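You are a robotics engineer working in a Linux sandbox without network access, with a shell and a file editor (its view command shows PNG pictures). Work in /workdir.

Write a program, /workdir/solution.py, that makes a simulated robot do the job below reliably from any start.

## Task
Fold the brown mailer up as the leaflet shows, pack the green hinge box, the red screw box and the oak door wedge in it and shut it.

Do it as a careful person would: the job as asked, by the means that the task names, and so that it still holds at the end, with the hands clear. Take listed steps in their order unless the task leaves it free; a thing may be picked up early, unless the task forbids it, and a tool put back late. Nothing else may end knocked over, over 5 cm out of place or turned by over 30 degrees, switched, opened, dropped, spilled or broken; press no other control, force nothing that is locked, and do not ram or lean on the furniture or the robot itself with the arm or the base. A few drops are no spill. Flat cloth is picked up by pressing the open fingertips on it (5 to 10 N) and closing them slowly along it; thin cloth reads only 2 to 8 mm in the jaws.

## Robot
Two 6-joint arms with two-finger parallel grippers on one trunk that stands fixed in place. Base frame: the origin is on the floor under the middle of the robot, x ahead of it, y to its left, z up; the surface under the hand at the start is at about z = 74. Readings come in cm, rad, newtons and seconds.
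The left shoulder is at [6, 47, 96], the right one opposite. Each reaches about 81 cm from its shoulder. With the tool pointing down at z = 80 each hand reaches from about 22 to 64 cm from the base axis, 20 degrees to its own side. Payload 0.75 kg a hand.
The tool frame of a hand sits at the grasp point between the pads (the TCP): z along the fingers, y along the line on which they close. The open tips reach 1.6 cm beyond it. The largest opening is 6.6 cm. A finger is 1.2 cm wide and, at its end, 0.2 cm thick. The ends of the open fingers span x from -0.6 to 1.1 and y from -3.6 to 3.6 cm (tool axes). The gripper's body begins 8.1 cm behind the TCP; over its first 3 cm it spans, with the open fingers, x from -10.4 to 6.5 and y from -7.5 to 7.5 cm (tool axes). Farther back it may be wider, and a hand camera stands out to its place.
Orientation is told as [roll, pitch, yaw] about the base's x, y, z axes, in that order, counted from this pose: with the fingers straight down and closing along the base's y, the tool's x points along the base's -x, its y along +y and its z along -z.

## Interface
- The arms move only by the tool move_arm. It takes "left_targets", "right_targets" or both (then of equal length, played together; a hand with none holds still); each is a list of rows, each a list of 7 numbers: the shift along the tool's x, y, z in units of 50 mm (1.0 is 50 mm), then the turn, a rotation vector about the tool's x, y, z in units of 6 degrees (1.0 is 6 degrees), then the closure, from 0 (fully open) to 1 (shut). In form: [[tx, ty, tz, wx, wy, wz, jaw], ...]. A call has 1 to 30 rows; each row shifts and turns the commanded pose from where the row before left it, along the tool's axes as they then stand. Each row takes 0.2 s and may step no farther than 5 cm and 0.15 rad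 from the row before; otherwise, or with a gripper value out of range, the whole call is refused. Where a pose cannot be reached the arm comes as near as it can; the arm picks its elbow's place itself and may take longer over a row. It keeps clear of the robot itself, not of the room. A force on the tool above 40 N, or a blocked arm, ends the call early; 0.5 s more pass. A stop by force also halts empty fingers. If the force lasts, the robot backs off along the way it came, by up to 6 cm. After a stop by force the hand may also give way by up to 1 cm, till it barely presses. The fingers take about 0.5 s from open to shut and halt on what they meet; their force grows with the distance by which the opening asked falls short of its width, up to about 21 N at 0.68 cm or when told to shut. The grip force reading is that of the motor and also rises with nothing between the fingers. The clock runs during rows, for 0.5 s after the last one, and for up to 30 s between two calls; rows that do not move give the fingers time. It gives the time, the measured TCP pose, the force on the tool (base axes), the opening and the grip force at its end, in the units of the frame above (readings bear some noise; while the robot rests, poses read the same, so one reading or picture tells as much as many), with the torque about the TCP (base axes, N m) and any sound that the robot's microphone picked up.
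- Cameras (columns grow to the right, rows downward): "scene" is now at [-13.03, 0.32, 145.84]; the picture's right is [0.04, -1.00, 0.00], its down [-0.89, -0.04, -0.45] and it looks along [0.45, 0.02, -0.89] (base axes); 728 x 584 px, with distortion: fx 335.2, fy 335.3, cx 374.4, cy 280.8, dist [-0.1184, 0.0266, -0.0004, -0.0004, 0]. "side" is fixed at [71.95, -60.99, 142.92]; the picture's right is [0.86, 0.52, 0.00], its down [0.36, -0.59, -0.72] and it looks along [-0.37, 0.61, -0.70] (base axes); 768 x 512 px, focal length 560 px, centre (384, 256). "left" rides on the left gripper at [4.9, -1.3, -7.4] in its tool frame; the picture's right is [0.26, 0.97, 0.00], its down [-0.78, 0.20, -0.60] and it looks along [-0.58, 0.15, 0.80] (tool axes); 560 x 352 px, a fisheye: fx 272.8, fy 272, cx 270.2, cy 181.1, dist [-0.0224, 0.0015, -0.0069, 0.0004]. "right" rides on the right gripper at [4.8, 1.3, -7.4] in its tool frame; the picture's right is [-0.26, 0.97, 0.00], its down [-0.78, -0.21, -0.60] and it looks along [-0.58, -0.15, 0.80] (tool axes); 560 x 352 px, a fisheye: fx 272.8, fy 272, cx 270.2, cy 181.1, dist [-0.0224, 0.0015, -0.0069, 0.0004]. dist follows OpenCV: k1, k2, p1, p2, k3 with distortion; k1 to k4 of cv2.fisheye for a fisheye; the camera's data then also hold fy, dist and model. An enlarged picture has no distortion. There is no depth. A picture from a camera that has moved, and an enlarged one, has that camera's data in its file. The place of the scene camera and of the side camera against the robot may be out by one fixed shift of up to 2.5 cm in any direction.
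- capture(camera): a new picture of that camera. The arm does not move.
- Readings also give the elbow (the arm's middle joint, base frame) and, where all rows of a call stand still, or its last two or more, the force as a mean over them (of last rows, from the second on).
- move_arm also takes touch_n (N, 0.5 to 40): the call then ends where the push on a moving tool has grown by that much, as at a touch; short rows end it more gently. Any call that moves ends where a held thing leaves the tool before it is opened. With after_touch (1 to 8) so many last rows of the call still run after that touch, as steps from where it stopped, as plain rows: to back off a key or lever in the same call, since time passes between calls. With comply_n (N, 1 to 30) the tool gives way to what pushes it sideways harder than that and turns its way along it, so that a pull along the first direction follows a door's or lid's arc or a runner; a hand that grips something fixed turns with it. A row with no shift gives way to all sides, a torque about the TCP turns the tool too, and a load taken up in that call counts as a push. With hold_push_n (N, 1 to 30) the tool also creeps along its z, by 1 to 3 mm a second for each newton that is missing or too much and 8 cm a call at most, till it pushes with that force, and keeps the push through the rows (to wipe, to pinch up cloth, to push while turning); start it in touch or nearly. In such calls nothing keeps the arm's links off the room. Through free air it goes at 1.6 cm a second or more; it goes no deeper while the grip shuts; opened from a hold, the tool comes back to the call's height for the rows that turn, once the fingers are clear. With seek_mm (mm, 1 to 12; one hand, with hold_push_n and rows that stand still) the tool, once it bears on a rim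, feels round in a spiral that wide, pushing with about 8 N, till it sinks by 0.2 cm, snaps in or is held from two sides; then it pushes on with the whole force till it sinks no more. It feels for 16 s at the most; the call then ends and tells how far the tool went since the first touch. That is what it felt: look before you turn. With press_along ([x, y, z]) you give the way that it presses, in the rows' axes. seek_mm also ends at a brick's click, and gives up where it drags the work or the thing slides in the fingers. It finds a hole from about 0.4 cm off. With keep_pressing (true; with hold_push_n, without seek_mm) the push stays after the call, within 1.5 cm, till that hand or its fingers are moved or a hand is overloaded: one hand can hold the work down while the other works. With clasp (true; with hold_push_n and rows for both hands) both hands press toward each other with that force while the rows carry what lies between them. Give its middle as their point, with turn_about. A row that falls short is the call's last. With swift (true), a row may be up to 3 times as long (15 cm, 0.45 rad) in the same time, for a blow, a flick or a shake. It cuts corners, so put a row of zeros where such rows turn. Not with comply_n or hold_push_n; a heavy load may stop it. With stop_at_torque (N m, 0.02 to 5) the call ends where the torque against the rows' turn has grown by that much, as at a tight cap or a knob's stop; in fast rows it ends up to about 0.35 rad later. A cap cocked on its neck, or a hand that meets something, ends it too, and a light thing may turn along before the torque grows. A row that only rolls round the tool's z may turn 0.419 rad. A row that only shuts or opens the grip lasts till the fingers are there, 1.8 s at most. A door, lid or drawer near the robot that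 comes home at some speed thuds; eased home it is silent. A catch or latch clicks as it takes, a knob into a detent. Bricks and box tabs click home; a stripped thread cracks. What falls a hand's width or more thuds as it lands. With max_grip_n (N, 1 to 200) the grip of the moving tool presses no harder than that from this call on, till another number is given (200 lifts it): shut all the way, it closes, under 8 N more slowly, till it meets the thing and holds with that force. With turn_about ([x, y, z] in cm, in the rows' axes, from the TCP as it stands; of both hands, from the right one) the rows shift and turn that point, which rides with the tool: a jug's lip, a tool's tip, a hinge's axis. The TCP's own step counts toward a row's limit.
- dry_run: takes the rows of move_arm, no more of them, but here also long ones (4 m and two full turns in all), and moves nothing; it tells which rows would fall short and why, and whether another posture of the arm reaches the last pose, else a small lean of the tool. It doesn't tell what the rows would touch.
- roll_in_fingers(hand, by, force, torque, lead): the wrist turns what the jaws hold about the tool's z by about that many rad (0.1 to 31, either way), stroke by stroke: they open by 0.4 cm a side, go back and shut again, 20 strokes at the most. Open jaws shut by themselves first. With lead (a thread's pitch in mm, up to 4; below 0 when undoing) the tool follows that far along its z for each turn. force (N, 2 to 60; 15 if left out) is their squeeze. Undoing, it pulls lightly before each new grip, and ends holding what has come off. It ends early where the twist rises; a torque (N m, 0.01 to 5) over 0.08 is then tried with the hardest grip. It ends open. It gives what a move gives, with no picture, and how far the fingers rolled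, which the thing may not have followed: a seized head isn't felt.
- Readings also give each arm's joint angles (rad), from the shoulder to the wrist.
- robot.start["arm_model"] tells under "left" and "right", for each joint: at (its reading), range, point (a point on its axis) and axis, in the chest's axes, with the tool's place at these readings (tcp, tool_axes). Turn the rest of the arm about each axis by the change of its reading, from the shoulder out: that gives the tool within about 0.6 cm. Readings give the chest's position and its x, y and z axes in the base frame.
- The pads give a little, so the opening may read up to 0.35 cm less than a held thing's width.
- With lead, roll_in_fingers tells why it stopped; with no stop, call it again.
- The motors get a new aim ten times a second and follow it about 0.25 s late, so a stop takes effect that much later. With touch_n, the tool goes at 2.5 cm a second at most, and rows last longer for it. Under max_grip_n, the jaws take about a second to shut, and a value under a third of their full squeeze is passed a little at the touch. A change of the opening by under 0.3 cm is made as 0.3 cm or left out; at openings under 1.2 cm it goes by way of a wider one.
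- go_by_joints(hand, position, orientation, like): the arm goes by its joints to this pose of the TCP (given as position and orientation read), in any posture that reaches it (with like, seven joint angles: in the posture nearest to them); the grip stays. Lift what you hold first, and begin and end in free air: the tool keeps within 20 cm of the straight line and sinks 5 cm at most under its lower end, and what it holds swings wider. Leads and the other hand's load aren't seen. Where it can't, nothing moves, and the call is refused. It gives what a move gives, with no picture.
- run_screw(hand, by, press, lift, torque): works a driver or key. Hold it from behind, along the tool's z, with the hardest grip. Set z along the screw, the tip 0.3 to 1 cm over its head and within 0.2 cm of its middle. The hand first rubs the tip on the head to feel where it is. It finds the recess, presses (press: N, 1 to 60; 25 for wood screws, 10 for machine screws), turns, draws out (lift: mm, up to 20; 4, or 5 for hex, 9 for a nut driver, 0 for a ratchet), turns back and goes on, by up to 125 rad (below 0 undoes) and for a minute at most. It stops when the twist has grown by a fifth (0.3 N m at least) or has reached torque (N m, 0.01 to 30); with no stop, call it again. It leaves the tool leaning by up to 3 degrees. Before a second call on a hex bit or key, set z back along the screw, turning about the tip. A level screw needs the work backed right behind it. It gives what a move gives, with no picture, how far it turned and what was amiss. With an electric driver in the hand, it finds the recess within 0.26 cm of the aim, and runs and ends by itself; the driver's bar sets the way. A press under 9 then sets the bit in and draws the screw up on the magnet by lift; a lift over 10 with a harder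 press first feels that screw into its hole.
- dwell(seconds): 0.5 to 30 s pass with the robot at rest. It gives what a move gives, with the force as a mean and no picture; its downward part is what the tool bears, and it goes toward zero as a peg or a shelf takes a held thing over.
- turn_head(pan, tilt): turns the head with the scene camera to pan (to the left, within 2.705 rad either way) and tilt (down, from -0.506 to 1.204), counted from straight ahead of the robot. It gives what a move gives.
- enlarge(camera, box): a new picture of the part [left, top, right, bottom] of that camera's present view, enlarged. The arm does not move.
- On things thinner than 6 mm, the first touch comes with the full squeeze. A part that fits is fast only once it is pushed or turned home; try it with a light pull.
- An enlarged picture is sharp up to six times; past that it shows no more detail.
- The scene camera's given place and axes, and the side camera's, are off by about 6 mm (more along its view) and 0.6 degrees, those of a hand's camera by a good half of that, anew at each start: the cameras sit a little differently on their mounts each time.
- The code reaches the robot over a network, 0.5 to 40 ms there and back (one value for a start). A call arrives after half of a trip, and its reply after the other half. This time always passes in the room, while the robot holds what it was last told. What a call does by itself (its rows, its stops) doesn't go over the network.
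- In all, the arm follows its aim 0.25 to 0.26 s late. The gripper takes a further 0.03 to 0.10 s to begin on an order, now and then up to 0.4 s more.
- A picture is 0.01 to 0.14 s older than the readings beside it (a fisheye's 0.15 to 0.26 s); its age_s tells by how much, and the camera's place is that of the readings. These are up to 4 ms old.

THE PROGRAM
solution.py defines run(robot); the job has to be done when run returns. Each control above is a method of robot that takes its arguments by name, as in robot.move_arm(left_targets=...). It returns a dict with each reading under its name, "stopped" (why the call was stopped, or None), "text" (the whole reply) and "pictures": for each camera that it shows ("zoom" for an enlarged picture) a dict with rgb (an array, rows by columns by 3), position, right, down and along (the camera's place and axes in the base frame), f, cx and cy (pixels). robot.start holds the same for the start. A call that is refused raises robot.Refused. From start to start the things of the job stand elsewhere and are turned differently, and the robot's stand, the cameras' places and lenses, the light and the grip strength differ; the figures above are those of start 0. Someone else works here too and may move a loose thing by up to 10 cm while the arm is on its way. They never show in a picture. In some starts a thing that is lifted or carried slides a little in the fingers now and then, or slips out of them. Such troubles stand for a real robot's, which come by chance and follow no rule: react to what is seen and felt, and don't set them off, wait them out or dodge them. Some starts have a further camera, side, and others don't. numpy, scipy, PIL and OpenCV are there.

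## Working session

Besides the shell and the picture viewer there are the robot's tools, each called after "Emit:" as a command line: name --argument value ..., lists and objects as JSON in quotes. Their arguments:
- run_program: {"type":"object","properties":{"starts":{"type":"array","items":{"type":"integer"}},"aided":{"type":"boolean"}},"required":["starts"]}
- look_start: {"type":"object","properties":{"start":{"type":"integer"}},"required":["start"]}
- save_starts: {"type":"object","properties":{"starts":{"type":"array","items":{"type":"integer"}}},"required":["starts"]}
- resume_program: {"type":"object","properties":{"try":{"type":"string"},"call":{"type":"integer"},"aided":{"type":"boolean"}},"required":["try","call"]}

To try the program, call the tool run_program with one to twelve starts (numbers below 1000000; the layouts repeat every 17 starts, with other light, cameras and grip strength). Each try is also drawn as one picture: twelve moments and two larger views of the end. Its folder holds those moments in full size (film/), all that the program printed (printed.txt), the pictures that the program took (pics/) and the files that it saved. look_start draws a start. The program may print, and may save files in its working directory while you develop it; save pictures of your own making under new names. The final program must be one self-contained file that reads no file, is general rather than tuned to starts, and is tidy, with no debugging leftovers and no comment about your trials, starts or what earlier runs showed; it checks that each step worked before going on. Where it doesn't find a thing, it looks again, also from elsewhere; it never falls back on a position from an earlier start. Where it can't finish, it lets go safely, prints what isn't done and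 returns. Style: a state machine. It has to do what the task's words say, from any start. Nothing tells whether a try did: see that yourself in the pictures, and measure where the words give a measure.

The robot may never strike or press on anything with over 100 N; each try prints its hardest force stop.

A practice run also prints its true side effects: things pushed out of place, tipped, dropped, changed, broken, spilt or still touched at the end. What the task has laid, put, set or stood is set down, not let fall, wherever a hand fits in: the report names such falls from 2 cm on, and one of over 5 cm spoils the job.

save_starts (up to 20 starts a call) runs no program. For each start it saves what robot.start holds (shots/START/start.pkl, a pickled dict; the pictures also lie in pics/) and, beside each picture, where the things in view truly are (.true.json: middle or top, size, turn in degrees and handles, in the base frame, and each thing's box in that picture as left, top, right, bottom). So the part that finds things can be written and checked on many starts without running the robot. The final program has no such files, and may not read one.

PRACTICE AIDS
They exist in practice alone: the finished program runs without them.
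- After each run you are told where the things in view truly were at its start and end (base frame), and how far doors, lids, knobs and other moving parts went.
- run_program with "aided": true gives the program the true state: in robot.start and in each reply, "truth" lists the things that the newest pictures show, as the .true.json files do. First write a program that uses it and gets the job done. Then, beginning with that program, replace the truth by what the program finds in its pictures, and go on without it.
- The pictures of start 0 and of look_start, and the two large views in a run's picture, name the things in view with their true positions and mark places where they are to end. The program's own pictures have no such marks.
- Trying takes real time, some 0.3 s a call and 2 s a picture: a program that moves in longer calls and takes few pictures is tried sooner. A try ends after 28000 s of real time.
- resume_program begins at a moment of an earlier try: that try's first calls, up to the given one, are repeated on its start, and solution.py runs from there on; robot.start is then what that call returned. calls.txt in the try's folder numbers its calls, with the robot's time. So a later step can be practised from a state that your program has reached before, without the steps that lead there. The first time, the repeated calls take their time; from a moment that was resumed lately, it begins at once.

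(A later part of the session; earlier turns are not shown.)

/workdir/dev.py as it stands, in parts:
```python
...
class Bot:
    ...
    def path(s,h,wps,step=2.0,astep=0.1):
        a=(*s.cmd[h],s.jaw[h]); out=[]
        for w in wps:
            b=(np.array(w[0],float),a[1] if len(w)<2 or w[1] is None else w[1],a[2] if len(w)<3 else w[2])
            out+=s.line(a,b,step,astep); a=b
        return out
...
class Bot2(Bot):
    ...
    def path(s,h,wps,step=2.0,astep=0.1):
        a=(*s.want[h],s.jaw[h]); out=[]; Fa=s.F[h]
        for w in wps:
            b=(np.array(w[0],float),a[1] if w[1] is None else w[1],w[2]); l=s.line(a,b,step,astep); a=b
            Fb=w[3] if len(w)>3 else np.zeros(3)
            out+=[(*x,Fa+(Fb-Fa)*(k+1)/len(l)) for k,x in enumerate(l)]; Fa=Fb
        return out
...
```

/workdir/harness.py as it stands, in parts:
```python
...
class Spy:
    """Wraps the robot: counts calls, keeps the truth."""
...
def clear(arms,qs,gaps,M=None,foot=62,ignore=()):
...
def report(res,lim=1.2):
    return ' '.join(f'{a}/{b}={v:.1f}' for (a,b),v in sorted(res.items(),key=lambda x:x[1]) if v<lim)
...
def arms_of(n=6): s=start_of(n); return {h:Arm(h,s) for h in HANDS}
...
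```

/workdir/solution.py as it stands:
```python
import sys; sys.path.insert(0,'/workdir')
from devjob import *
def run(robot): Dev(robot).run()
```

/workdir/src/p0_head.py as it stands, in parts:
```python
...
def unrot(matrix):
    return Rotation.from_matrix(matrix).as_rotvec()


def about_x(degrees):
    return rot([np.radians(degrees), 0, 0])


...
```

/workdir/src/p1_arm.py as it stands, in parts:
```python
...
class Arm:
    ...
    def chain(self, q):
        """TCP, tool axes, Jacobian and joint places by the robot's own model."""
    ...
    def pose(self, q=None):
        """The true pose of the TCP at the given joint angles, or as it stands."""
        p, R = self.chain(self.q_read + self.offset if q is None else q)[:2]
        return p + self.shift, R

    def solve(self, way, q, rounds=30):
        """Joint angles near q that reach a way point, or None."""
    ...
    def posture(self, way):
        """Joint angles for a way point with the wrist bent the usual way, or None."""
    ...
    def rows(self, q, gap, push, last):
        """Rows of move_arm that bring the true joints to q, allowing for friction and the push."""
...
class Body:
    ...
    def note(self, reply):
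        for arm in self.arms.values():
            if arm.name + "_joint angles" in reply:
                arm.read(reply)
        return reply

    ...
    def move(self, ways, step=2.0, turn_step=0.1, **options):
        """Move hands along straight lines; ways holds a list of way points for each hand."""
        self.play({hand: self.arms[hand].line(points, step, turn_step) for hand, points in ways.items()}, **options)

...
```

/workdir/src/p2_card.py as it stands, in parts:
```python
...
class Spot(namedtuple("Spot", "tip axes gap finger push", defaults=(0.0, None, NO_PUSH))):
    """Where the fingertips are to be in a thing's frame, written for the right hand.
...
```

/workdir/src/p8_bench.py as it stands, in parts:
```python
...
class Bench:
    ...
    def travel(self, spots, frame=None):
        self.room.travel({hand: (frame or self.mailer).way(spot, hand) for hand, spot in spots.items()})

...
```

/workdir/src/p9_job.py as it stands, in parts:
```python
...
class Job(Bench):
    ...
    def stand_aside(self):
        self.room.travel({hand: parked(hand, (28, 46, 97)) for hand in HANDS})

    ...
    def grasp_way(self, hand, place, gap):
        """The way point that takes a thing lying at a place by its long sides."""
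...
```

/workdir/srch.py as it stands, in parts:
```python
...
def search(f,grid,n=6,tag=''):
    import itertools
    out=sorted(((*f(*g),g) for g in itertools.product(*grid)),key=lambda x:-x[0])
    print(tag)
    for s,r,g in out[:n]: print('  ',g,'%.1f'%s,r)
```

Emit:
run_program --starts '[6,3]' --aided true

```text
start 6: the program ran to its end; ended at 389 s after 271 calls; force stops 0; side effects: none; picture: runs/062_start6/film.png
truly, at the start (base frame, cm): brown mailer middle [32.4, -5.9, 74.1], turned -98.0 degrees; green hinge box middle [24.9, 40.8, 74.9], turned -17.0 degrees; brown mailer inside top [32.8, -5.9, 74.3], turned -98.0 degrees; red screw box middle [28.6, -34.8, 74.9], turned -167.0 degrees; oak door wedge middle [42.0, -30.8, 74.9], turned 155.0 degrees; brown mailer right back ear middle [39.4, -18.7, 74.1], turned to 0.0 degrees (shut 90.0, open 0.0); brown mailer right lid wing middle [48.3, -18.9, 74.1], turned to 0.0 degrees (shut 90.0, open 0.0); brown mailer right wall top middle [30.2, -22.0, 74.1], turned to 0.0 degrees (shut 90.0, open 0.0); brown mailer left outer wall middle [34.1, 6.7, 74.1], turned to -0.0 degrees (shut 90.0, open 0.0); brown mailer right inner wall middle [29.7, -25.4, 74.1], turned to 0.0 degrees (shut 90.0, open 0.0); brown mailer left wall top middle [34.6, 10.2, 74.1], turned to 0.0 degrees (shut 90.0, open 0.0); brown mailer right outer wall middle [30.7, -18.5, 74.1], turned to -0.0 degrees (shut 90.0, open 0.0); brown mailer left inner wall middle [35.0, 13.6, 74.1], turned to 0.0 degrees (shut 90.0, open 0.0); brown mailer left back ear middle [42.6, 4.6, 74.1], turned to 0.0 degrees (shut 90.0, open 0.0); brown mailer left front ear middle [25.4, 6.9, 74.1], turned to -0.0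 degrees (shut 90.0, open 0.0); brown mailer back wall middle [41.1, -7.1, 74.1], turned to -0.0 degrees (shut 90.0, open 0.0)
truly, at the end (base frame, cm): brown mailer middle [35.2, -1.2, 74.1], turned -90.0 degrees; green hinge box middle [24.9, 40.8, 74.9], turned -17.0 degrees; brown mailer inside top [35.6, -1.2, 74.3], turned -90.0 degrees; red screw box middle [29.7, -42.3, 74.9], turned 179.0 degrees; oak door wedge middle [42.2, -42.6, 74.9], turned 179.0 degrees; brown mailer right inner wall middle [35.1, -20.8, 74.2], turned to -0.0 degrees (shut 90.0, open 0.0); brown mailer left inner wall middle [35.2, 18.5, 74.2], turned to -0.0 degrees (shut 90.0, open 0.0); brown mailer right wall top middle [35.1, -17.4, 74.2], turned to 0.8 degrees (shut 90.0, open 0.0); brown mailer left wall top middle [35.2, 15.1, 74.2], turned to 0.4 degrees (shut 90.0, open 0.0); brown mailer right front ear middle [26.5, -12.9, 74.2], turned to 0.1 degrees (shut 90.0, open 0.0); brown mailer right outer wall middle [35.1, -13.9, 74.2], turned to 0.0 degrees (shut 90.0, open 0.0); brown mailer left outer wall middle [35.2, 11.6, 74.1], turned to -0.0 degrees (shut 90.0, open 0.0); brown mailer left front ear middle [26.5, 10.6, 74.2], turned to 0.1 degrees (shut 90.0, open 0.0); brown mailer right back ear middle [43.0, -12.9, 76.2], turned to 0.2 degrees (shut 90.0, open 0.0); brown mailer left back ear middle [43.1, 10.6, 76.2], turned to 0.1 degrees (shut 90.0, open 0.0); brown mailer left lid wing middle [49.1, 9.5, 82.6], turned to 16.9 degrees (shut 90.0, open 0.0)
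truly, parts that move: brown mailer right back ear turns from 90 (shut) to 0 (open) degrees: 0 at the start, 0 to 0.3 on the way, 0.2 at the end; brown mailer right lid wing turns from 90 (shut) to 0 (open) degrees: 0 at the start, 0 to 0.2 on the way, 0.2 at the end; brown mailer right wall top turns from 90 (shut) to 0 (open) degrees: 0 at the start, 0 to 0.8 on the way, 0.8 at the end; brown mailer left outer wall turns from 90 (shut) to 0 (open) degrees: -0 at the start, -0 to 0.8 on the way, -0 at the end; brown mailer right inner wall turns from 90 (shut) to 0 (open) degrees: 0 at the start, 0 to 0 on the way, -0 at the end; brown mailer left wall top turns from 90 (shut) to 0 (open) degrees: 0 at the start, 0 to 0.4 on the way, 0.4 at the end; brown mailer right outer wall turns from 90 (shut) to 0 (open) degrees: -0 at the start, -0 to 0.9 on the way, 0 at the end; brown mailer left inner wall turns from 90 (shut) to 0 (open) degrees: 0 at the start, 0 to 0 on the way, -0 at the end
2.1, 74.2] -91 t0
[6] @155 raise_lid t266: B~45 lW=17 |[33.5, -1.8, 74.1] -89 t0
[7] @177 slide_blank  t276: B~45 lW=17 |[35.0, -1.1, 74.2] -90 t0
   * 193 right hand out of reach, approached as far as the arm can row 4 (row 4: the arm would meet the robot's body; short by 0.4 cm and 0.0 rad)
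fold_back_wall: the right hand fell short
   * 197 right hand out of reach, approached as far as the arm can row 3 (row 3: the arm would meet the robot's body; short by 0.8 cm and 0.0 rad)
While backing off: the right hand fell short
[8] @189 fold_back_wall t296: B~43 lW=17 |[35.0, -1.1, 74.2] -90 t0
   * 207 right hand out of reach, approached as far as the arm can row 1 (row 1: the arm would meet the robot's body; short by 1.9 cm and 0.052 rad)
fold_back_wall: the right hand fell short
   * 211 right hand out of reach, approached as far as the arm can row 2 (row 2: the arm would meet the robot's body; short by 1.0 cm and 0.0 rad)
While backing off: the right hand fell short
[9] @202 fold_back_wall t315: B~43 lW=17 |[34.7, -1.1, 74.2] -90 t0
   * 221 right hand out of reach, approached as far as the arm can row 1 (row 1: the arm would meet the robot's body; short by 1.6 cm and 0.052 rad)
fold_back_wall: the right hand fell short
   * 225 right hand out of reach, approached as far as the arm can row 2 (row 2: the arm would meet the robot's body; short by 1.6 cm and 0.0 rad)
While backing off: the right hand fell short
[10] @216 fold_back_wall t335: B~43 lW=17 |[34.6, -1.2, 74.2] -90 t0
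[11] @230 slide_blank  t345: B~43 lW=17 |[35.1, -1.3, 74.2] -90 t0
   * 247 right hand out of reach, approached as far as the arm can row 1 (row 1: the arm would meet the robot's body; short by 1.7 cm and 0.052 rad)
fold_back_wall: the right hand fell short
   * 251 right hand out of reach, approached as far as the arm can row 2 (row 2: the arm would meet the robot's body; short by 1.1 cm and 0.0 rad)
While backing off: the right hand fell short
[12] @242 fold_back_wall t365: B~42 lW=17 |[35.1, -1.2, 74.2] -90 t0
   * 261 right hand out of reach, approached as far as the arm can row 1 (row 1: the arm would meet the robot's body; short by 2.0 cm and 0.052 rad)
fold_back_wall: the right hand fell short
   * 265 right hand out of reach, approached as far as the arm can row 2 (row 2: the arm would meet the robot's body; short by 1.0 cm and 0.0 rad)
While backing off: the right hand fell short
[13] @256 fold_back_wall t385: B~42 lW=17 |[35.2, -1.2, 74.1] -90 t0
Not done: ('fold_back_wall',)

start 3: the program ran to its end; ended at 293 s after 196 calls; force stops 0; side effects: none; picture: runs/062_start3/film.png
truly, at the start (base frame, cm): brown mailer middle [30.2, -7.9, 74.1], turned -69.0 degrees; green hinge box middle [38.0, 30.5, 74.9], turned 81.0 degrees; brown mailer inside top [30.6, -7.8, 74.3], turned -69.0 degrees; red screw box middle [24.0, -28.1, 74.9], turned 94.0 degrees; oak door wedge middle [51.1, -32.6, 74.9], turned 99.0 degrees; brown mailer right wall top middle [36.0, -23.1, 74.1], turned to 0.0 degrees (shut 90.0, open 0.0); brown mailer right inner wall middle [37.2, -26.3, 74.1], turned to 0.0 degrees (shut 90.0, open 0.0); brown mailer right outer wall middle [34.7, -19.8, 74.1], turned to -0.0 degrees (shut 90.0, open 0.0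); brown mailer right back ear middle [42.5, -15.8, 74.1], turned to 0.0 degrees (shut 90.0, open 0.0); brown mailer right front ear middle [26.3, -22.0, 74.1], turned to -0.0 degrees (shut 90.0, open 0.0); brown mailer left outer wall middle [25.6, 4.0, 74.1], turned to -0.0 degrees (shut 90.0, open 0.0); brown mailer left wall top middle [24.4, 7.3, 74.1], turned to 0.0 degrees (shut 90.0, open 0.0); brown mailer left back ear middle [34.1, 6.2, 74.1], turned to 0.0 degrees (shut 90.0, open 0.0); brown mailer right lid wing middle [50.4, -11.7, 74.1], turned to 0.0 degrees (shut 90.0, open 0.0); brown mailer left inner wall middle [23.2, 10.5, 74.1], turned to 0.0 degrees (shut 90.0, open 0.0); brown mailer back wall middle [38.4, -4.8, 74.1], turned to -0.0 degrees (shut 90.0, open 0.0)
truly, at the end (base frame, cm): brown mailer middle [30.2, -7.9, 74.1], turned -69.0 degrees; green hinge box middle [39.0, 41.4, 74.9], turned -180.0 degrees; brown mailer inside top [30.6, -7.8, 74.3], turned -69.0 degrees; red screw box middle [24.0, -28.1, 74.9], turned 94.0 degrees; oak door wedge middle [50.9, -41.6, 74.9], turned 179.0 degrees; brown mailer right inner wall middle [37.2, -26.3, 74.1], turned to 0.0 degrees (shut 90.0, open 0.0); brown mailer right front ear middle [26.3, -22.0, 74.1], turned to -0.0 degrees (shut 90.0, open 0.0); brown mailer right wall top middle [36.0, -23.1, 74.1], turned to 0.0 degrees (shut 90.0, open 0.0); brown mailer right outer wall middle [34.7, -19.8, 74.1], turned to -0.0 degrees (shut 90.0, open 0.0); brown mailer right back ear middle [42.5, -15.8, 74.1], turned to 0.0 degrees (shut 90.0, open 0.0); brown mailer front wall middle [22.0, -11.0, 74.1], turned to 0.0 degrees (shut 90.0, open 0.0); brown mailer left inner wall middle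 [23.2, 10.5, 74.1], turned to 0.0 degrees (shut 90.0, open 0.0); brown mailer left wall top middle [24.4, 7.3, 74.1], turned to 0.0 degrees (shut 90.0, open 0.0)
truly, parts that move: brown mailer right wall top turns from 90 (shut) to 0 (open) degrees: 0 at the start, 0 to 0 on the way, 0 at the end; brown mailer right inner wall turns from 90 (shut) to 0 (open) degrees: 0 at the start, 0 to 0 on the way, 0 at the end; brown mailer right outer wall turns from 90 (shut) to 0 (open) degrees: -0 at the start, -0 to -0 on the way, -0 at the end; brown mailer right back ear turns from 90 (shut) to 0 (open) degrees: 0 at the start, 0 to 0 on the way, 0 at the end; brown mailer right front ear turns from 90 (shut) to 0 (open) degrees: -0 at the start, -0 to -0 on the way, -0 at the end; brown mailer left outer wall turns from 90 (shut) to 0 (open) degrees: -0 at the start, -0 to -0 on the way, -0 at the end; brown mailer left wall top turns from 90 (shut) to 0 (open) degrees: 0 at the start, 0 to 0 on the way, 0 at the end; brown mailer left back ear turns from 90 (shut) to 0 (open) degrees: 0 at the start, 0 to 0 on the way, 0 at the end
[0] @0 survey t5:  |[30.2, -7.9, 74.1] -69 t0
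  cal [ 0.08 -0.29  0.02] [-0.9 -0.1  0.1  2.3 -0.2  0.4] [ 1.6  0.3 -0.4 -5.   0.1 -6. ]
[1] @4 calibrate t133:  |[30.2, -7.9, 74.1] -69 t0
  item green hinge box [ 0.02  0.19 -0.02]
[2] @89 set_aside green hinge box t156:  |[30.2, -7.9, 74.1] -69 t0
  item oak door wedge [-0.19  0.09 -0.02]
[3] @107 set_aside oak door wedge t183:  |[30.2, -7.9, 74.1] -69 t0
  item red screw box [ 0.01  0.13 -3.02]
   * 130 right hand out of reach, approached as far as the arm can row 3 (row 3: the arm would meet the robot's body; short by 0.7 cm and 0.0 rad)
set_aside: the right hand fell short
[4] @125 set_aside red screw box t206:  |[30.2, -7.9, 74.1] -69 t0
  item red screw box [-0.04  0.   -2.02]
   * 144 right hand out of reach, approached as far as the arm can row 1 (row 1: the arm would meet the robot's body; short by 0.4 cm and 0.0 rad)
set_aside: the right hand fell short
[5] @140 set_aside red screw box t226:  |[30.2, -7.9, 74.1] -69 t0
  item red screw box [-0.03 -0.02 -2.02]
   * 158 right hand out of reach, approached as far as the arm can row 3 (row 3: the arm would meet the robot's body; short by 1.2 cm and 0.0 rad)
set_aside: the right hand fell short
[6] @153 set_aside red screw box t247:  |[30.2, -7.9, 74.1] -69 t0
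  item red screw box [0.06 0.09 0.98]
   * 172 right hand out of reach, approached as far as the arm can row 3 (row 3: the arm would meet the robot's body; short by 1.0 cm and 0.0 rad)
set_aside: the right hand fell short
[7] @167 set_aside red screw box t268:  |[30.2, -7.9, 74.1] -69 t0
  item red screw box [-0.02 -0.01 -2.02]
   * 186 right hand out of reach, approached as far as the arm can row 3 (row 3: the arm would meet the robot's body; short by 1.0 cm and 0.0 rad)
set_aside: the right hand fell short
[8] @181 set_aside red screw box t289:  |[30.2, -7.9, 74.1] -69 t0
Not done: ('set_aside', Item(name='red screw box', colour='red', size=(5.8, 3.6, 1.8, 1.8), slot=0.55))
```

```bash
cd /workdir; head -c 1500 runs/062_start6/printed.txt; cat runs/062_start6/moves.txt | head -70; sed -n 185,200p runs/062_start6/calls.txt | cut -c1-300
```

```text
[0] @0 survey t4:  |[32.4, -5.9, 74.1] -98 t0
  cal [0.59 0.74 1.02] [ 0.6 -0.   0.3 -4.4 -0.1  1.8] [ 0.4  0.1 -0.2  0.9 -2.7  1.6]
[1] @4 calibrate t135:  |[32.4, -5.9, 74.1] -98 t0
  item red screw box [-0.15  0.01 -0.02]
[2] @89 set_aside red screw box t158:  |[32.4, -5.9, 74.1] -98 t0
  item oak door wedge [-0.22 -0.09 -0.02]
[3] @107 set_aside oak door wedge t183:  |[32.4, -5.9, 74.1] -98 t0
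[4] @125 place_blank t197:  |[33.5, -2.2, 74.2] -90 t0
[5] @138 lift_wing t222: lW=17 |[33.6, -2.1, 74.2] -91 t0
[6] @155 raise_lid t266: B~45 lW=17 |[33.5, -1.8, 74.1] -89 t0
[7] @177 slide_blank  t276: B~45 lW=17 |[35.0, -1.1, 74.2] -90 t0
   * 193 right hand out of reach, approached as far as the arm can row 4 (row 4: the arm would meet the robot's body; short by 0.4 cm and 0.0 rad)
fold_back_wall: the right hand fell short
   * 197 right hand out of reach, approached as far as the arm can row 3 (row 3: the arm would meet the robot's body; short by 0.8 cm and 0.0 rad)
While backing off: the right hand fell short
[8] @189 fold_back_wall t296: B~43 lW=17 |[35.0, -1.1, 74.2] -90 t0
   * 207 right hand out of reach, approached as far as the arm can row 1 (row 1: the arm would meet the robot's body; short by 1.9 cm and 0.052 rad)
fold_back_wall: the right hand fell short
   * 211 right hand out of reach, approached as far as the arm can row 2 (row 2: the arm would meet the robot's body; short by 1.0 cm and 0.0 rad)
While backing off: the right hand fell short
[9] @202 fold_back_wall t[0] survey @0
[1] calibrate @4
[2] set_aside red screw box @89
[3] set_aside oak door wedge @107
[4] place_blank @125
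    129 l[8.77 4.23 1.31]<[9.  0.  1.5] F[-1.  1.  2.] w0.00 r[8.96 5.6  1.59]<[9.  0.  1.5] F[-0.  0.  3.] w0.00  |[32.4, -5.9, 74.1] -98 t0
    130 l[8.75 4.24 0.47]<[9. 0. 0.] F[ 5. -3. 11.] w0.00 r[8.96 5.62 0.5 ]<[9. 0. 0.] F[ 4. -2. 10.] w0.00  |[32.4, -5.9, 74.1] -98 t0
    131 l[8.71 4.19 0.46]<[9.   0.   0.47] F[-2.  2. 12.] w0.00 r[8.94 5.63 0.52]<[9.  0.  0.5] F[-4.  3. 12.] w0.00  |[32.4, -5.9, 74.1] -98 t0
    133 l[10.42  4.1   4.02]<[9.  0.  4.3] F[ 0.  0. -2.] w0.00 r[7.8  5.22 4.17]<[9.  0.  4.3] F[-0.  1. -3.] w0.00  |[33.5, -2.2, 74.2] -90 t0
[5] lift_wing @138
    141 r[ 3.19 18.42  1.11]<[ 3.  18.3  1.5] F[ 1. -1.  2.] w4.00 l[14.4  18.31  1.07]<[14.64 18.5   1.2 ] F[ 4. -4.  1.] w6.61  |[33.5, -2.2, 74.2] -90 t0
    142 r[ 3.26 18.46  0.75]<[ 3.  18.3  0. ] F[ 7. -6. 10.] w4.00 l[14.01 18.29  0.01]<[14.64 18.5  -0.3 ] F[  8. -12.  11.] w6.61  |[33.7, -2.0, 74.2] -90 t0
    143 l[13.96 18.36  0.01]<[14.64 18.5  -0.8 ] F[ 10. -13.  15.] w6.61  |[33.7, -2.0, 74.2] -90 t0
    144 r[ 3.32 18.48  0.79]<[ 3.   18.3   0.75] F[-4.  6. 24.] w4.00  |[33.7, -2.0, 74.2] -90 t0
    146 l[13.47 18.42  0.02]<[13.54 18.5   0.01] F[15. -9.  5.] w6.61 r[ 3.36 18.44  0.73]<[ 3.33 18.08  0.75] F[-1.  6. 20.] w4.00  |[33.7, -2.0, 74.2] -90 t0
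    147 l[12.57 18.5   3.03]<[11.36 18.5   4.19] F[ 18. -12.   6.] w6.61 lW=34 |[33.7, -2.0, 74.2] -90 t0
    149 l[15.96 17.9   1.71]<[15.84 18.5   2.51] F[-5.  8. -2.] w6.61 r[ 3.21 18.38  0.78]<[ 3.33 18.08  0.75] F[-4.  4. 22.] w4.00 lW=17 |[33.7, -2.1, 74.2] -91 t0
    150 r[ 3.3  18.32  5.16]<[ 3.33 18.08  5.75] F[ 0.  1. -2.] w4.00 lW=17 |[33.6, -2.1, 74.2] -91 t0
[6] raise_lid @155
    159 r[-0.73 -3.6   1.41]<[-1.  -3.8  1.5] F[-1.  0.  3.] w4.00 lW=17 |[33.6, -2.1, 74.2] -91 t0
    160 r[-0.7  -3.67  0.73]<[-1.  -3.8  0. ] F[ 7. -4. 12.] w3.97 lW=17 |[33.9, -1.9, 74.1] -91 t0
    161 r[-0.58 -3.65  0.77]<[-1.   -3.8   0.73] F[-6.  3. 16.] w3.97 lW=17 |[33.9, -1.8, 74.1] -91 t0
    163 l[10.75 15.85  0.4 ]<[10.7  15.9   0.75] F[ 4. -6.  1.] w5.02 lW=22 |[33.9, -1.9, 74.1] -91 t0
    164 l[ 9.81 15.51  1.36]<[10.7 15.9  1.5] F[-4.  4.  3.] w0.20 lW=37 |[33.8, -1.8, 74.1] -90 t0
    165 l[ 9.75 15.51  1.44]<[10.7 15.9  1.5] F[-4.  3.  2.] w0.20 lW=38 |[33.8, -1.8, 74.1] -90 t0
    166 l[10.52  3.33 10.06]<[10.89  1.94  9.71] F[-5.  9. -2.] w0.23 B=99 F=3 lW=5 lid=3 |[33.4, -1.5, 74.4] -88 t3
    168 l[10.18 11.67  7.81]<[10.68 11.47  8.65] F[ 5. -9.  0.] w0.17 B=45 lW=23 lid=4 |[33.5, -1.7, 74.2] -89 t0
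    170 l[16.21 10.8  11.15]<[17.  10.  11.3] F[-1.  3. -4.] w4.99 B=45 lW=17 |[33.5, -1.7, 74.1] -89 t0
    171 r[-0.62 -3.65  5.39]<[-0.7  -4.1   5.73] F[-1. -0. -4.] w4.00 B=45 lW=17 |[33.5, -1.8, 74.1] -89 t0
[7] slide_blank  @177
    180 l[11.25 -0.6   1.46]<[11.5 -0.8  1.5] F[-0.  1.  2.] w0.00 r[11.63 -0.61  1.57]<[11.5 -0.8  1.5] F[-0. -0.  2.] w0.00 B~45 lW~17 |[33.5, -1.8, 74.1] -89 t0
    181 l[11.28 -0.68  0.41]<[11.5 -0.8  0. ] F[ 4. -1. 12.] w0.00 r[11.64 -0.62  0.5 ]<[11.5 -0.8  0. ] F[ 5. -3. 13.] w0.00 B~45 lW~17 |[33.5, -1.8, 74.1] -89 t0
    182 l[11.3  -0.65  0.4 ]<[11.5  -0.8   0.41] F[-5.  4. 11.] w0.00 r[11.68 -0.61  0.5 ]<[11.5 -0.8  0.5] F[-3.  1. 12.] w0.00 B~45 lW~17 |[33.5, -1.8, 74.1] -89 t0
    184 l[11.67  0.19  4.32]<[11.5 -0.8  4.3] F[-0. -1. -3.] w0.00 r[11.23 -0.11  4.23]<[11.5 -0.8  4.3] F[ 0. -0. -2.] w0.00 B~45 lW=17 |[35.0, -1.1, 74.2] -90 t0
[8] fold_back_wall @189
    192 r[-0.86 -4.22  1.42]<[-1.  -4.5  1.5] F[ 5. -1.  3.] w4.00 B=43 lW=17 |[35.0, -1.1, 74.2] -90 t0
    193 r[-1.27 -4.11  1.18]<[-1.  -4.5  0. ] F[ 5. -2.  6.] w4.00 B=43 lW=17 |[35.0, -1.1, 74.2] -90 t0
[9] fold_back_wall @202
    205 r[-1.62 -5.26  2.28]<[-1.  -4.5  1.5] F[ 5. -1.  2.] w4.00 B=43 lW=17 |[35.0, -1.1, 74.2] -90 t0
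    206 r[-1.75 -5.1   1.01]<[-1.  -4.5  0. ] F[4. 0. 3.] w4.00 B=43 lW=17 |[34.9, -1.1, 74.1] -90 t0
    207 r[-1.78 -5.1   1.  ]<[-1.   -4.5   1.01] F[ 0. -1.  2.] w4.00 B=43 lW=17 |[34.9, -1.1, 74.1] -90 t0
[10] fold_back_wall @216
    219 r[-1.64 -5.5   2.18]<[-1.  -4.5  1.5] F[ 5. -1.  2.] w4.00 B=43 lW=17 |[34.7, -1.1, 74.2] -90 t0
    220 r[-1.8  -5.48  1.12]<[-1.  -4.5  0. ] F[ 6. -2.  6.] w4.00 B=43 lW=17 |[34.8, -1.0, 74.1] -90 t0
    221 r[-1.82 -5.46  1.14]<[-1.   -4.5   1.12] F[ 1. -1.  5.] w4.03 B=43 lW=17 |[34.8, -1.0, 74.1] -90 t0
[11] slide_blank  @230
    233 l[11.4  -0.91  1.36]<[11.5 -0.8  1.5] F[ 1. -0.  2.] w0.00 r[10.87 -1.72  2.14]<[11.5 -0.8  1.5] F[-1.  1.  3.] w0.00 B~43 lW~17 |[34.6, -1.2, 74.2] -90 t0
    234 l[11.35 -0.87  0.45]<[11.5 -0.8  0. ] F[ 4. -3. 12.] w0.00 r[10.82 -1.92  0.53]<[11.5 -0.8  0. ] F[ 0. -1.  2.] w0.00 B~43 lW~17 |[34.7, -1.3, 74.1] -90 t0
    235 l[11.27 -0.91  0.45]<[11.5  -0.8   0.45] F[-5.  3. 12.] w0.00 r[10.86 -1.94  0.51]<[11.5  -0.8   0.53] F[-5.  4.  6.] w0.00 B~43 lW~17 |[34.7, -1.3, 74.1] -90 t0
    237 l[11.92  0.08  4.28]<[11.5 -0.8  4.3] F[-1.  1. -3.] w0.00 r[10.21 -1.1   4.85]<[11.5 -0.8  4.3] F[-0.  1. -4.] w0.00 B~43 lW=17 |[35.1, -1.3, 74.2] -90 t0
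[12] fold_back_wall @242
    245 r[-1.56 -5.5   2.25]<[-1.  -4.5  1.5] F[ 4. -0.  3.] w4.00 B=43 lW=17 |[35.1, -1.3, 74.2] -90 t0
    246 r[-1.7  -5.49  1.15]<[-1.  -4.5  0. ] F[ 5. -2.  5.] w4.03 B=43 lW=17 |[35.2, -1.1, 74.1] -90 t0
    247 r[-1.67 -5.48  1.07]<[-1.   -4.5   1.15] F[ 4. -1.  5.] w4.03 B=43 lW=17 |[35.2, -1.1, 74.1] -90 t0
[13] fold_back_wall @256
    259 r[-1.46 -5.37  2.21]<[-1.  -4.5  1.5] F[ 5. -0.  2.] w4.00 B=42 lW=17 |[35.1, -1.2, 74.2] -90 t0
    260 r[-1.69 -5.39  1.09]<[-1.  -4.5  0. ] F[ 5. -2.  7.] w4.03 B=42 lW=17 |[35.2, -1.2, 74.1] -90 t0
    261 r[-1.69 -5.39  1.09]<[-1.   -4.5   1.09] F[ 6. -1.  5.] w4.03 B=42 lW=17 |[35.2, -1.2, 74.1] -90 t0
185 275.5 s move_arm
186 276.5 s dwell
187 276.6 s capture
188 276.6 s capture
189 276.6 s enlarge
190 282.1 s move_arm
191 282.1 s enlarge
192 283.3 s move_arm
193 284.6 s move_arm
194 285.8 s move_arm
195 287.1 s move_arm
196 288.2 s move_arm
197 289.4 s move_arm
198 294.7 s move_arm
199 295.7 s dwell
200 295.7 s capture
```

View /workdir/runs/062_start3/film.png

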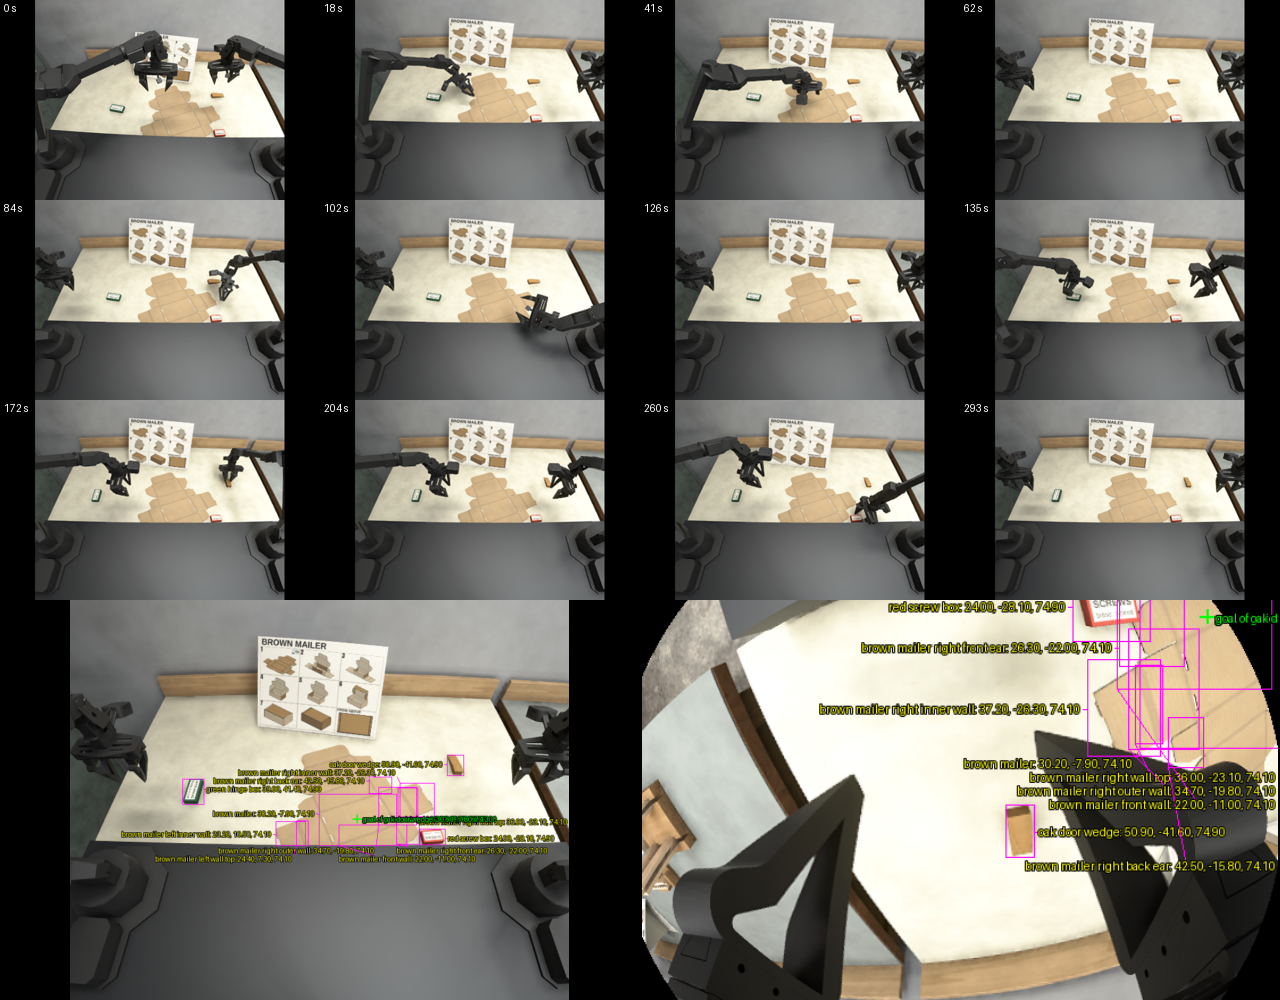

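```bash
cd /workdir; cat > t19.py <<'E'
from harness import *
arms=arms_of(6)
job=pickle.load(open('runs/062_start6/ck_08.pkl','rb'))['job']
M=job.mailer; print(M.x,M.y,M.yaw)
a=job.arms[RIGHT]
for z in (1.5,1.2,0.3):
    w=M.way(Spot(vec(-1,-4.5,z),aim(90,45),4)); q=a.posture(w); qr=q-a.offset
    print(z,q,report(clear({RIGHT:a},{RIGHT:qr},{RIGHT:4},None),5)); print(a.chain(qr)[3])
job=pickle.load(open('runs/062_start3/ck_04.pkl','rb'))['job']
a=job.arms[RIGHT]; it=ITEMS[2]; pl=job.items[it]; print(pl.x,pl.y,pl.yaw)
w=job.grasp_way(RIGHT,pl,6); 
for dz in (0,1,2):
    q=a.posture(w._replace(p=w.p+dz*UP)); qr=q-a.offset; print(dz,q,report(clear({RIGHT:a},{RIGHT:qr},{RIGHT:6},None),5)); print(a.chain(qr)[3])
E
python3 t19.py; grep -l dry_run runs/*/solution.py old/* 2>/dev/null | head
```

```text
35.50569001538598 -0.3121839083498177 -88.8279653435728
1.5 [ 1.37  0.85  1.49 -1.04  0.92  2.06] r.motor/deck=2.3 r.cube/deck=2.6 r.cube/table=3.0 r.rail/deck=4.7
[[  5.99 -46.99  91.21]
 [  5.99 -46.99  96.01]
 [ 11.53 -21.17 111.43]
 [ 14.56  -7.07  97.57]
 [ 16.07  -0.02  90.63]
 [ 23.71  -0.31  83.48]]
1.2 [ 1.37  0.86  1.48 -1.05  0.92  2.06] r.motor/deck=2.0 r.cube/deck=2.6 r.cube/table=2.7 r.rail/deck=4.7
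[[  5.99 -46.99  91.21]
 [  5.99 -46.99  96.01]
 [ 11.55 -21.06 111.24]
 [ 14.57  -7.03  97.3 ]
 [ 16.07  -0.02  90.33]
 [ 23.71  -0.31  83.18]]
0.3 [ 1.37  0.88  1.48 -1.06  0.91  2.08] r.motor/deck=1.2 r.cube/table=1.8 r.cube/deck=2.6 r.forearm/deck=4.2 r.rail/deck=4.7 r.rail/table=4.9
[[  5.99 -46.99  91.21]
 [  5.99 -46.99  96.01]
 [ 11.62 -20.75 110.67]
 [ 14.59  -6.93  96.51]
 [ 16.07  -0.02  89.44]
 [ 23.72  -0.3   82.28]]
24.189104116222758 -28.362469733656177 273.0
0 [0.59 0.25 2.58 0.98 0.29 1.17] r.rail/deck=-0.4 r.finger/deck=1.3 r.tip/deck=3.4 r.d405/deck=3.4 r.motor/deck=4.3
[[  6.01 -47.    91.19]
 [  6.01 -47.    96.  ]
 [ 16.94 -40.05 123.71]
 [ 22.09 -36.77 104.67]
 [ 24.67 -35.12  95.15]
 [ 24.71 -32.01  85.14]]
1 [0.59 0.2  2.58 0.86 0.32 1.29] r.rail/deck=0.6 r.finger/deck=1.3 r.tip/deck=3.3 r.d405/deck=3.4 r.motor/deck=4.8
[[  6.01 -47.    91.19]
 [  6.01 -47.    96.  ]
 [ 15.87 -40.72 124.27]
 [ 21.74 -36.99 105.51]
 [ 24.67 -35.12  96.14]
 [ 24.68 -31.98  86.14]]
2 [0.59 0.16 2.58 0.77 0.35 1.39] r.finger/deck=1.3 r.rail/deck=1.6 r.tip/deck=3.3 r.d405/deck=3.5
[[  6.01 -47.    91.19]
 [  6.01 -47.    96.  ]
 [ 14.81 -41.4  124.76]
 [ 21.38 -37.22 106.33]
 [ 24.67 -35.12  97.13]
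 [ 24.66 -31.95  87.15]]
runs/003_start0/solution.py
```

```bash
cd /workdir; grep -n -A6 dry_run runs/003_start0/solution.py | head -30; grep -n -i -m8 "row" runs/003_start0/printed.txt | cut -c1-600
```

```text
22:    r=robot.dry_run(left_targets=[[-4,0,0,0,0,0,0],[-4,0,0,0,0,0,0]]); print(r)
23-    r=robot.dwell(seconds=0.5); print(r)
24-    r=robot.enlarge(camera='side',box=[300,0,520,220])
25-    r=robot.enlarge(camera='side',box=[100,200,400,500])
26-    r=robot.enlarge(camera='scene',box=[310,80,440,210])
27-    r=robot.enlarge(camera='scene',box=[510,80,640,210])
28-    r=robot.capture(camera='right')
25:[{'name': 'brown mailer', 'centre': [31.9, -11.5, 74.1], 'size': [19.1, 11.3, 0.3], 'yaw': -119.0, 'tilt': 0, 'foot_top_z': [74.0, 74.3]}, {'name': 'green hinge box', 'centre': [45.2, 24.6, 74.9], 'size': [8.2, 4.2, 1.8], 'yaw': 116.0, 'tilt': 0, 'foot_top_z': [74.0, 75.8]}, {'name': 'brown mailer inside', 'top': [32.3, -11.7, 74.3], 'size': [14.7, 8.6], 'yaw': -119.0}, {'name': 'red screw box', 'centre': [30.0, -34.5, 74.9], 'size': [5.8, 3.6, 1.8], 'yaw': 57.0, 'tilt': 0, 'foot_top_z': [74.0, 75.8]}, {'name': 'oak door wedge', 'centre': [49.8, -36.7, 74.9], 'size': [8.6, 3.0, 1.9], 'yaw':
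42:{'stopped': None, 'text': 'left hand would fall short: row 1, 2 (row 1: the arm is stretched; short by 14.0 cm and 0.0 rad; no clear posture reaches the last pose from here)', 'left hand would fall short': 'row 1, 2 (row 1: the arm is stretched; short by 14.0 cm and 0.0 rad; no clear posture reaches the last pose from here)', 'truth': [{'name': 'brown mailer', 'centre': [31.9, -11.5, 74.1], 'size': [19.1, 11.3, 0.3], 'yaw': -119.0, 'tilt': 0, 'foot_top_z': [74.0, 74.3]}, {'name': 'green hinge box', 'centre': [45.2, 24.6, 74.9], 'size': [8.2, 4.2, 1.8], 'yaw': 116.0, 'tilt': 0, 'foot_top_z':
43:{'stopped': None, 'text': 't: 12.9\nleft_position: [35.25, 1.66, 93.23]\nleft_orientation: [0.017, 0.011, -0.007]\nleft_contact_force: [-4.4, 7.7, -1.6]\nleft_mean force: [-4.19, 7.75, -1.34]\nleft_torque: [-0.03, -0.08, -0.07]\nleft_grip_width: 6.59\nleft_grasp_force: 0.1\nleft_joint angles: [0.998, 0.728, 0.0, 0.885, 0.0, 1.55, 0.991]\nleft_elbow: [19.2, 26.53, 114.4]\nright_position: [36.79, -37.1, 92.17]\nright_orientation: [-0.012, 0.033, -0.002]\nright_contact_force: [0.2, -0.2, -2.8]\nright_mean force: [0.5, -0.24, -3.06]\nright_torque: [0.02, -0.09, 0.04]\nright_grip_width: 0.0\nrig
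```

```bash
cd /workdir; cat > solution.py <<'E'
import sys; sys.path.insert(0,'/workdir')
from harness import *
import re
def run(robot):
    spy=Spy(robot); job=Job(spy); job.stand_aside(); rng=np.random.default_rng(0); out=[]
    a=job.arms[RIGHT]
    def row(p0,R0,p,R): return [*(R0.T@(p-p0)/5).tolist(),*(np.degrees(unrot(R0.T@R))/6).tolist()]
    k=0
    while len(out)<260 and k<3000:
        k+=1
        if rng.random()<0.5: R=aim(rng.uniform(-40,100),rng.uniform(35,95),rng.choice([0,0,90,-90])); y=rng.uniform(-15,3)
        else: R=aim(rng.uniform(0,360),106)@about_x(rng.uniform(-20,20)); y=rng.uniform(-45,-20)
        gap=rng.choice([0,4,6.5]); d=vec(-1,0,0) if rng.random()<0.6 else vec(0,0,-1)
        p=vec(rng.uniform(22,34),y,76.2+rng.choice([0,0,2,5]))
        if d[0]: p[0]=42
        else: p[2]=90
        q=a.posture(Way(p,R,gap,NO_PUSH))
        if q is None: continue
        def gapat(q): return min(v for (n,o),v in clear({RIGHT:a},{RIGHT:q},{RIGHT:gap},None).items() if o=='deck')
        while q is not None and gapat(q)>4.5 and p[2]>75.5:
            p=p+d*0.5; q=a.solve(Way(p,R,gap,NO_PUSH),q)
        if q is None or p[2]<=75.5 or gapat(q)<3.5: continue
        c=1-gap/6.59; rows=[]; last=a.command; 
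        for part in np.linspace(0,1,7)[1:]:
            pp,RR=a.pose(a.q+(a.posture(Way(p+vec(2,0,5),R,0,0) ) if a.posture(Way(p+vec(2,0,5),R,0,0)) is not None else q)*part-a.q*part); rows.append(row(*last,pp,RR)+[c]); last=pp,RR
        rows.append(row(*last,p,R)+[c]); n0=len(rows)
        rows+=[[*(R.T@d*0.25/5).tolist(),0,0,0,c]]*22
        try: r=robot.dry_run(right_targets=rows)
        except Exception as e: print('refused',e); continue
        m=re.search(r'\(row (\d+): ([^;]*);',r['text'])
        if len(out)<4: print(r['text'][:300])
        if not m: out.append((p,R,gap,d,None,r['text'],q)); continue
        out.append((p,R,gap,d,int(m[1])-n0,r['text'],q))
    pickle.dump(out,open('probe.pkl','wb')); print(len(out),k)
    # resync test
    def err(): return (a.pose()[0]-a.pose(a.q)[0]).round(2)
    job.room.travel({RIGHT:Way(vec(27,-25,79),aim(90,90),6,NO_PUSH)}); print(err())
    try: job.body.move({RIGHT:[Way(vec(21,-25,77),aim(90,90),6,NO_PUSH)]})
    except Trouble as e: print(e)
    job.body.move({RIGHT:[Way(vec(30,-25,80),aim(90,90),6,NO_PUSH)]}); print('after short',err())
    p,R=a.command; t=spy.t
    r=spy.go_by_joints(hand=RIGHT,position=p.tolist(),orientation=Rotation.from_matrix(R@np.diag([-1.,1,-1])).as_euler('xyz').tolist(),like=spy.last['right_joint angles']); job.body.note(r); print('resync',err(),spy.t-t, r['text'][:200])
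    for p in ((35,-20,82),(40,-25,78),(30,-25,80)):
        job.body.move({RIGHT:[Way(vec(*p),aim(90,90),6,NO_PUSH)]}); print('then',err())
E
```

```text
(no output)
```

Emit:
run_program --starts '[1]'

```text
start 1: the program ran to its end; ended at 70 s after 268 calls; force stops 0; side effects: none; picture: runs/063_start1/film.png
truly, at the start (base frame, cm): brown mailer middle [50.9, -0.6, 74.1], turned 88.0 degrees; green hinge box middle [43.8, 22.9, 74.9], turned -96.0 degrees; brown mailer inside top [50.5, -0.6, 74.3], turned 88.0 degrees; red screw box middle [30.9, -27.8, 74.9], turned -154.0 degrees; oak door wedge middle [52.3, -35.0, 74.9], turned 153.0 degrees; brown mailer right lid wing middle [33.7, 10.7, 74.1], turned to 0.0 degrees (shut 90.0, open 0.0); brown mailer right back ear middle [42.5, 11.4, 74.1], turned to 0.0 degrees (shut 90.0, open 0.0); brown mailer lid middle [33.4, -0.1, 74.1], turned to -0.0 degrees (shut 90.0, open 0.0); brown mailer tuck flap middle [25.2, 0.1, 74.1], turned to -0.0 degrees (shut 90.0, open 0.0); brown mailer back wall middle [42.1, -0.4, 74.1], turned to -0.0 degrees (shut 90.0, open 0.0); brown mailer right outer wall middle [51.2, 12.1, 74.1], turned to -0.0 degrees (shut 90.0, open 0.0); brown mailer left inner wall middle [50.3, -20.3, 74.1], turned to 0.0 degrees (shut 90.0, open 0.0); brown mailer right wall top middle [51.3, 15.6, 74.1], turned to 0.0 degrees (shut 90.0, open 0.0); brown mailer left wall top middle [50.4, -16.8, 74.1], turned to 0.0 degrees (shut 90.0, open 0.0); brown mailer right inner wall middle [51.4, 19.0, 74.1], turned to 0.0 degrees (shut 90.0, open 0.0); brown mailer left back ear middle [41.9, -12.1, 74.1], turned to 0.0 degrees (shut 90.0, open 0.0)
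truly, at the end (base frame, cm): brown mailer middle [50.9, -0.6, 74.1], turned 88.0 degrees; green hinge box middle [43.8, 22.9, 74.9], turned -96.0 degrees; brown mailer inside top [50.5, -0.6, 74.3], turned 88.0 degrees; red screw box middle [30.9, -27.8, 74.9], turned -154.0 degrees; oak door wedge middle [52.3, -35.0, 74.9], turned 153.0 degrees; brown mailer left lid wing middle [33.1, -10.9, 74.1], turned to 0.0 degrees (shut 90.0, open 0.0); brown mailer left back ear middle [41.9, -12.1, 74.1], turned to 0.0 degrees (shut 90.0, open 0.0); brown mailer left inner wall middle [50.3, -20.3, 74.1], turned to 0.0 degrees (shut 90.0, open 0.0); brown mailer left wall top middle [50.4, -16.8, 74.1], turned to 0.0 degrees (shut 90.0, open 0.0); brown mailer left outer wall middle [50.5, -13.4, 74.1], turned to -0.0 degrees (shut 90.0, open 0.0); brown mailer lid middle [33.4, -0.1, 74.1], turned to -0.0 degrees (shut 90.0, open 0.0); brown mailer tuck flap middle [25.2, 0.1, 74.1], turned to -0.0 degrees (shut 90.0, open 0.0); brown mailer back wall middle [42.1, -0.4, 74.1], turned to -0.0 degrees (shut 90.0, open 0.0); brown mailer left front ear middle [59.2, -12.6, 74.1], turned to -0.0 degrees (shut 90.0, open 0.0); brown mailer right lid wing middle [33.7, 10.7, 74.1], turned to 0.0 degrees (shut 90.0, open 0.0); brown mailer right back ear middle [42.5, 11.4, 74.1], turned to 0.0 degrees (shut 90.0, open 0.0)
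truly, parts that move: brown mailer right lid wing turns from 90 (shut) to 0 (open) degrees: 0 at the start, 0 to 0 on the way, 0 at the end; brown mailer right back ear turns from 90 (shut) to 0 (open) degrees: 0 at the start, 0 to 0 on the way, 0 at the end; brown mailer lid turns from 90 (shut) to 0 (open) degrees: -0 at the start, -0 to -0 on the way, -0 at the end; brown mailer tuck flap turns from 90 (shut) to 0 (open) degrees: -0 at the start, -0 to -0 on the way, -0 at the end; brown mailer back wall turns from 90 (shut) to 0 (open) degrees: -0 at the start, -0 to -0 on the way, -0 at the end; brown mailer right outer wall turns from 90 (shut) to 0 (open) degrees: -0 at the start, -0 to -0 on the way, -0 at the end; brown mailer left inner wall turns from 90 (shut) to 0 (open) degrees: 0 at the start, 0 to 0 on the way, 0 at the end; brown mailer right wall top turns from 90 (shut) to 0 (open) degrees: 0 at the start, 0 to 0 on the way, 0 at the end
right hand would fall short: row 24, 25, 26, 27, 28, 29 (row 24: joint 6 at its end (1 is at the shoulder); short by 0.4 cm and 0.017 rad; another posture of the arm reaches the last pose)
right hand would fall short: row 27, 28, 29 (row 27: the arm would meet the robot's body; short by 0.5 cm and 0.0 rad; no clear posture reaches the last pose from here; it does with the tool turned by [-0.227, 0.105, -0.07] rad about the base axes)
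every row is in reach
every row is in reach
260 322
[ 0.25 -0.12  0.04]
   * 3 right hand out of reach, approached as far as the arm can row 3 (row 3: the arm would meet the robot's body; short by 0.7 cm and 0.0 rad)
the right hand fell short
after short [-0.48  0.04 -0.16]
resync [-0.4  -0.2  -0.54] 0.7999999999999972 t: 65.0
left_position: [27.6, 45.98, 96.84]
left_orientation: [-0.012, -0.009, 0.0]
left_contact_force: [0.7, -0.1, -0.1]
left_torque: [0.01, -0.01, 0.04]
left_grip_width: 6.6
left_grasp_force: 0.1
le
then [-0.35 -0.37 -0.85]
then [-0.47 -0.19 -0.82]
then [-0.34 -0.33 -0.57]
```

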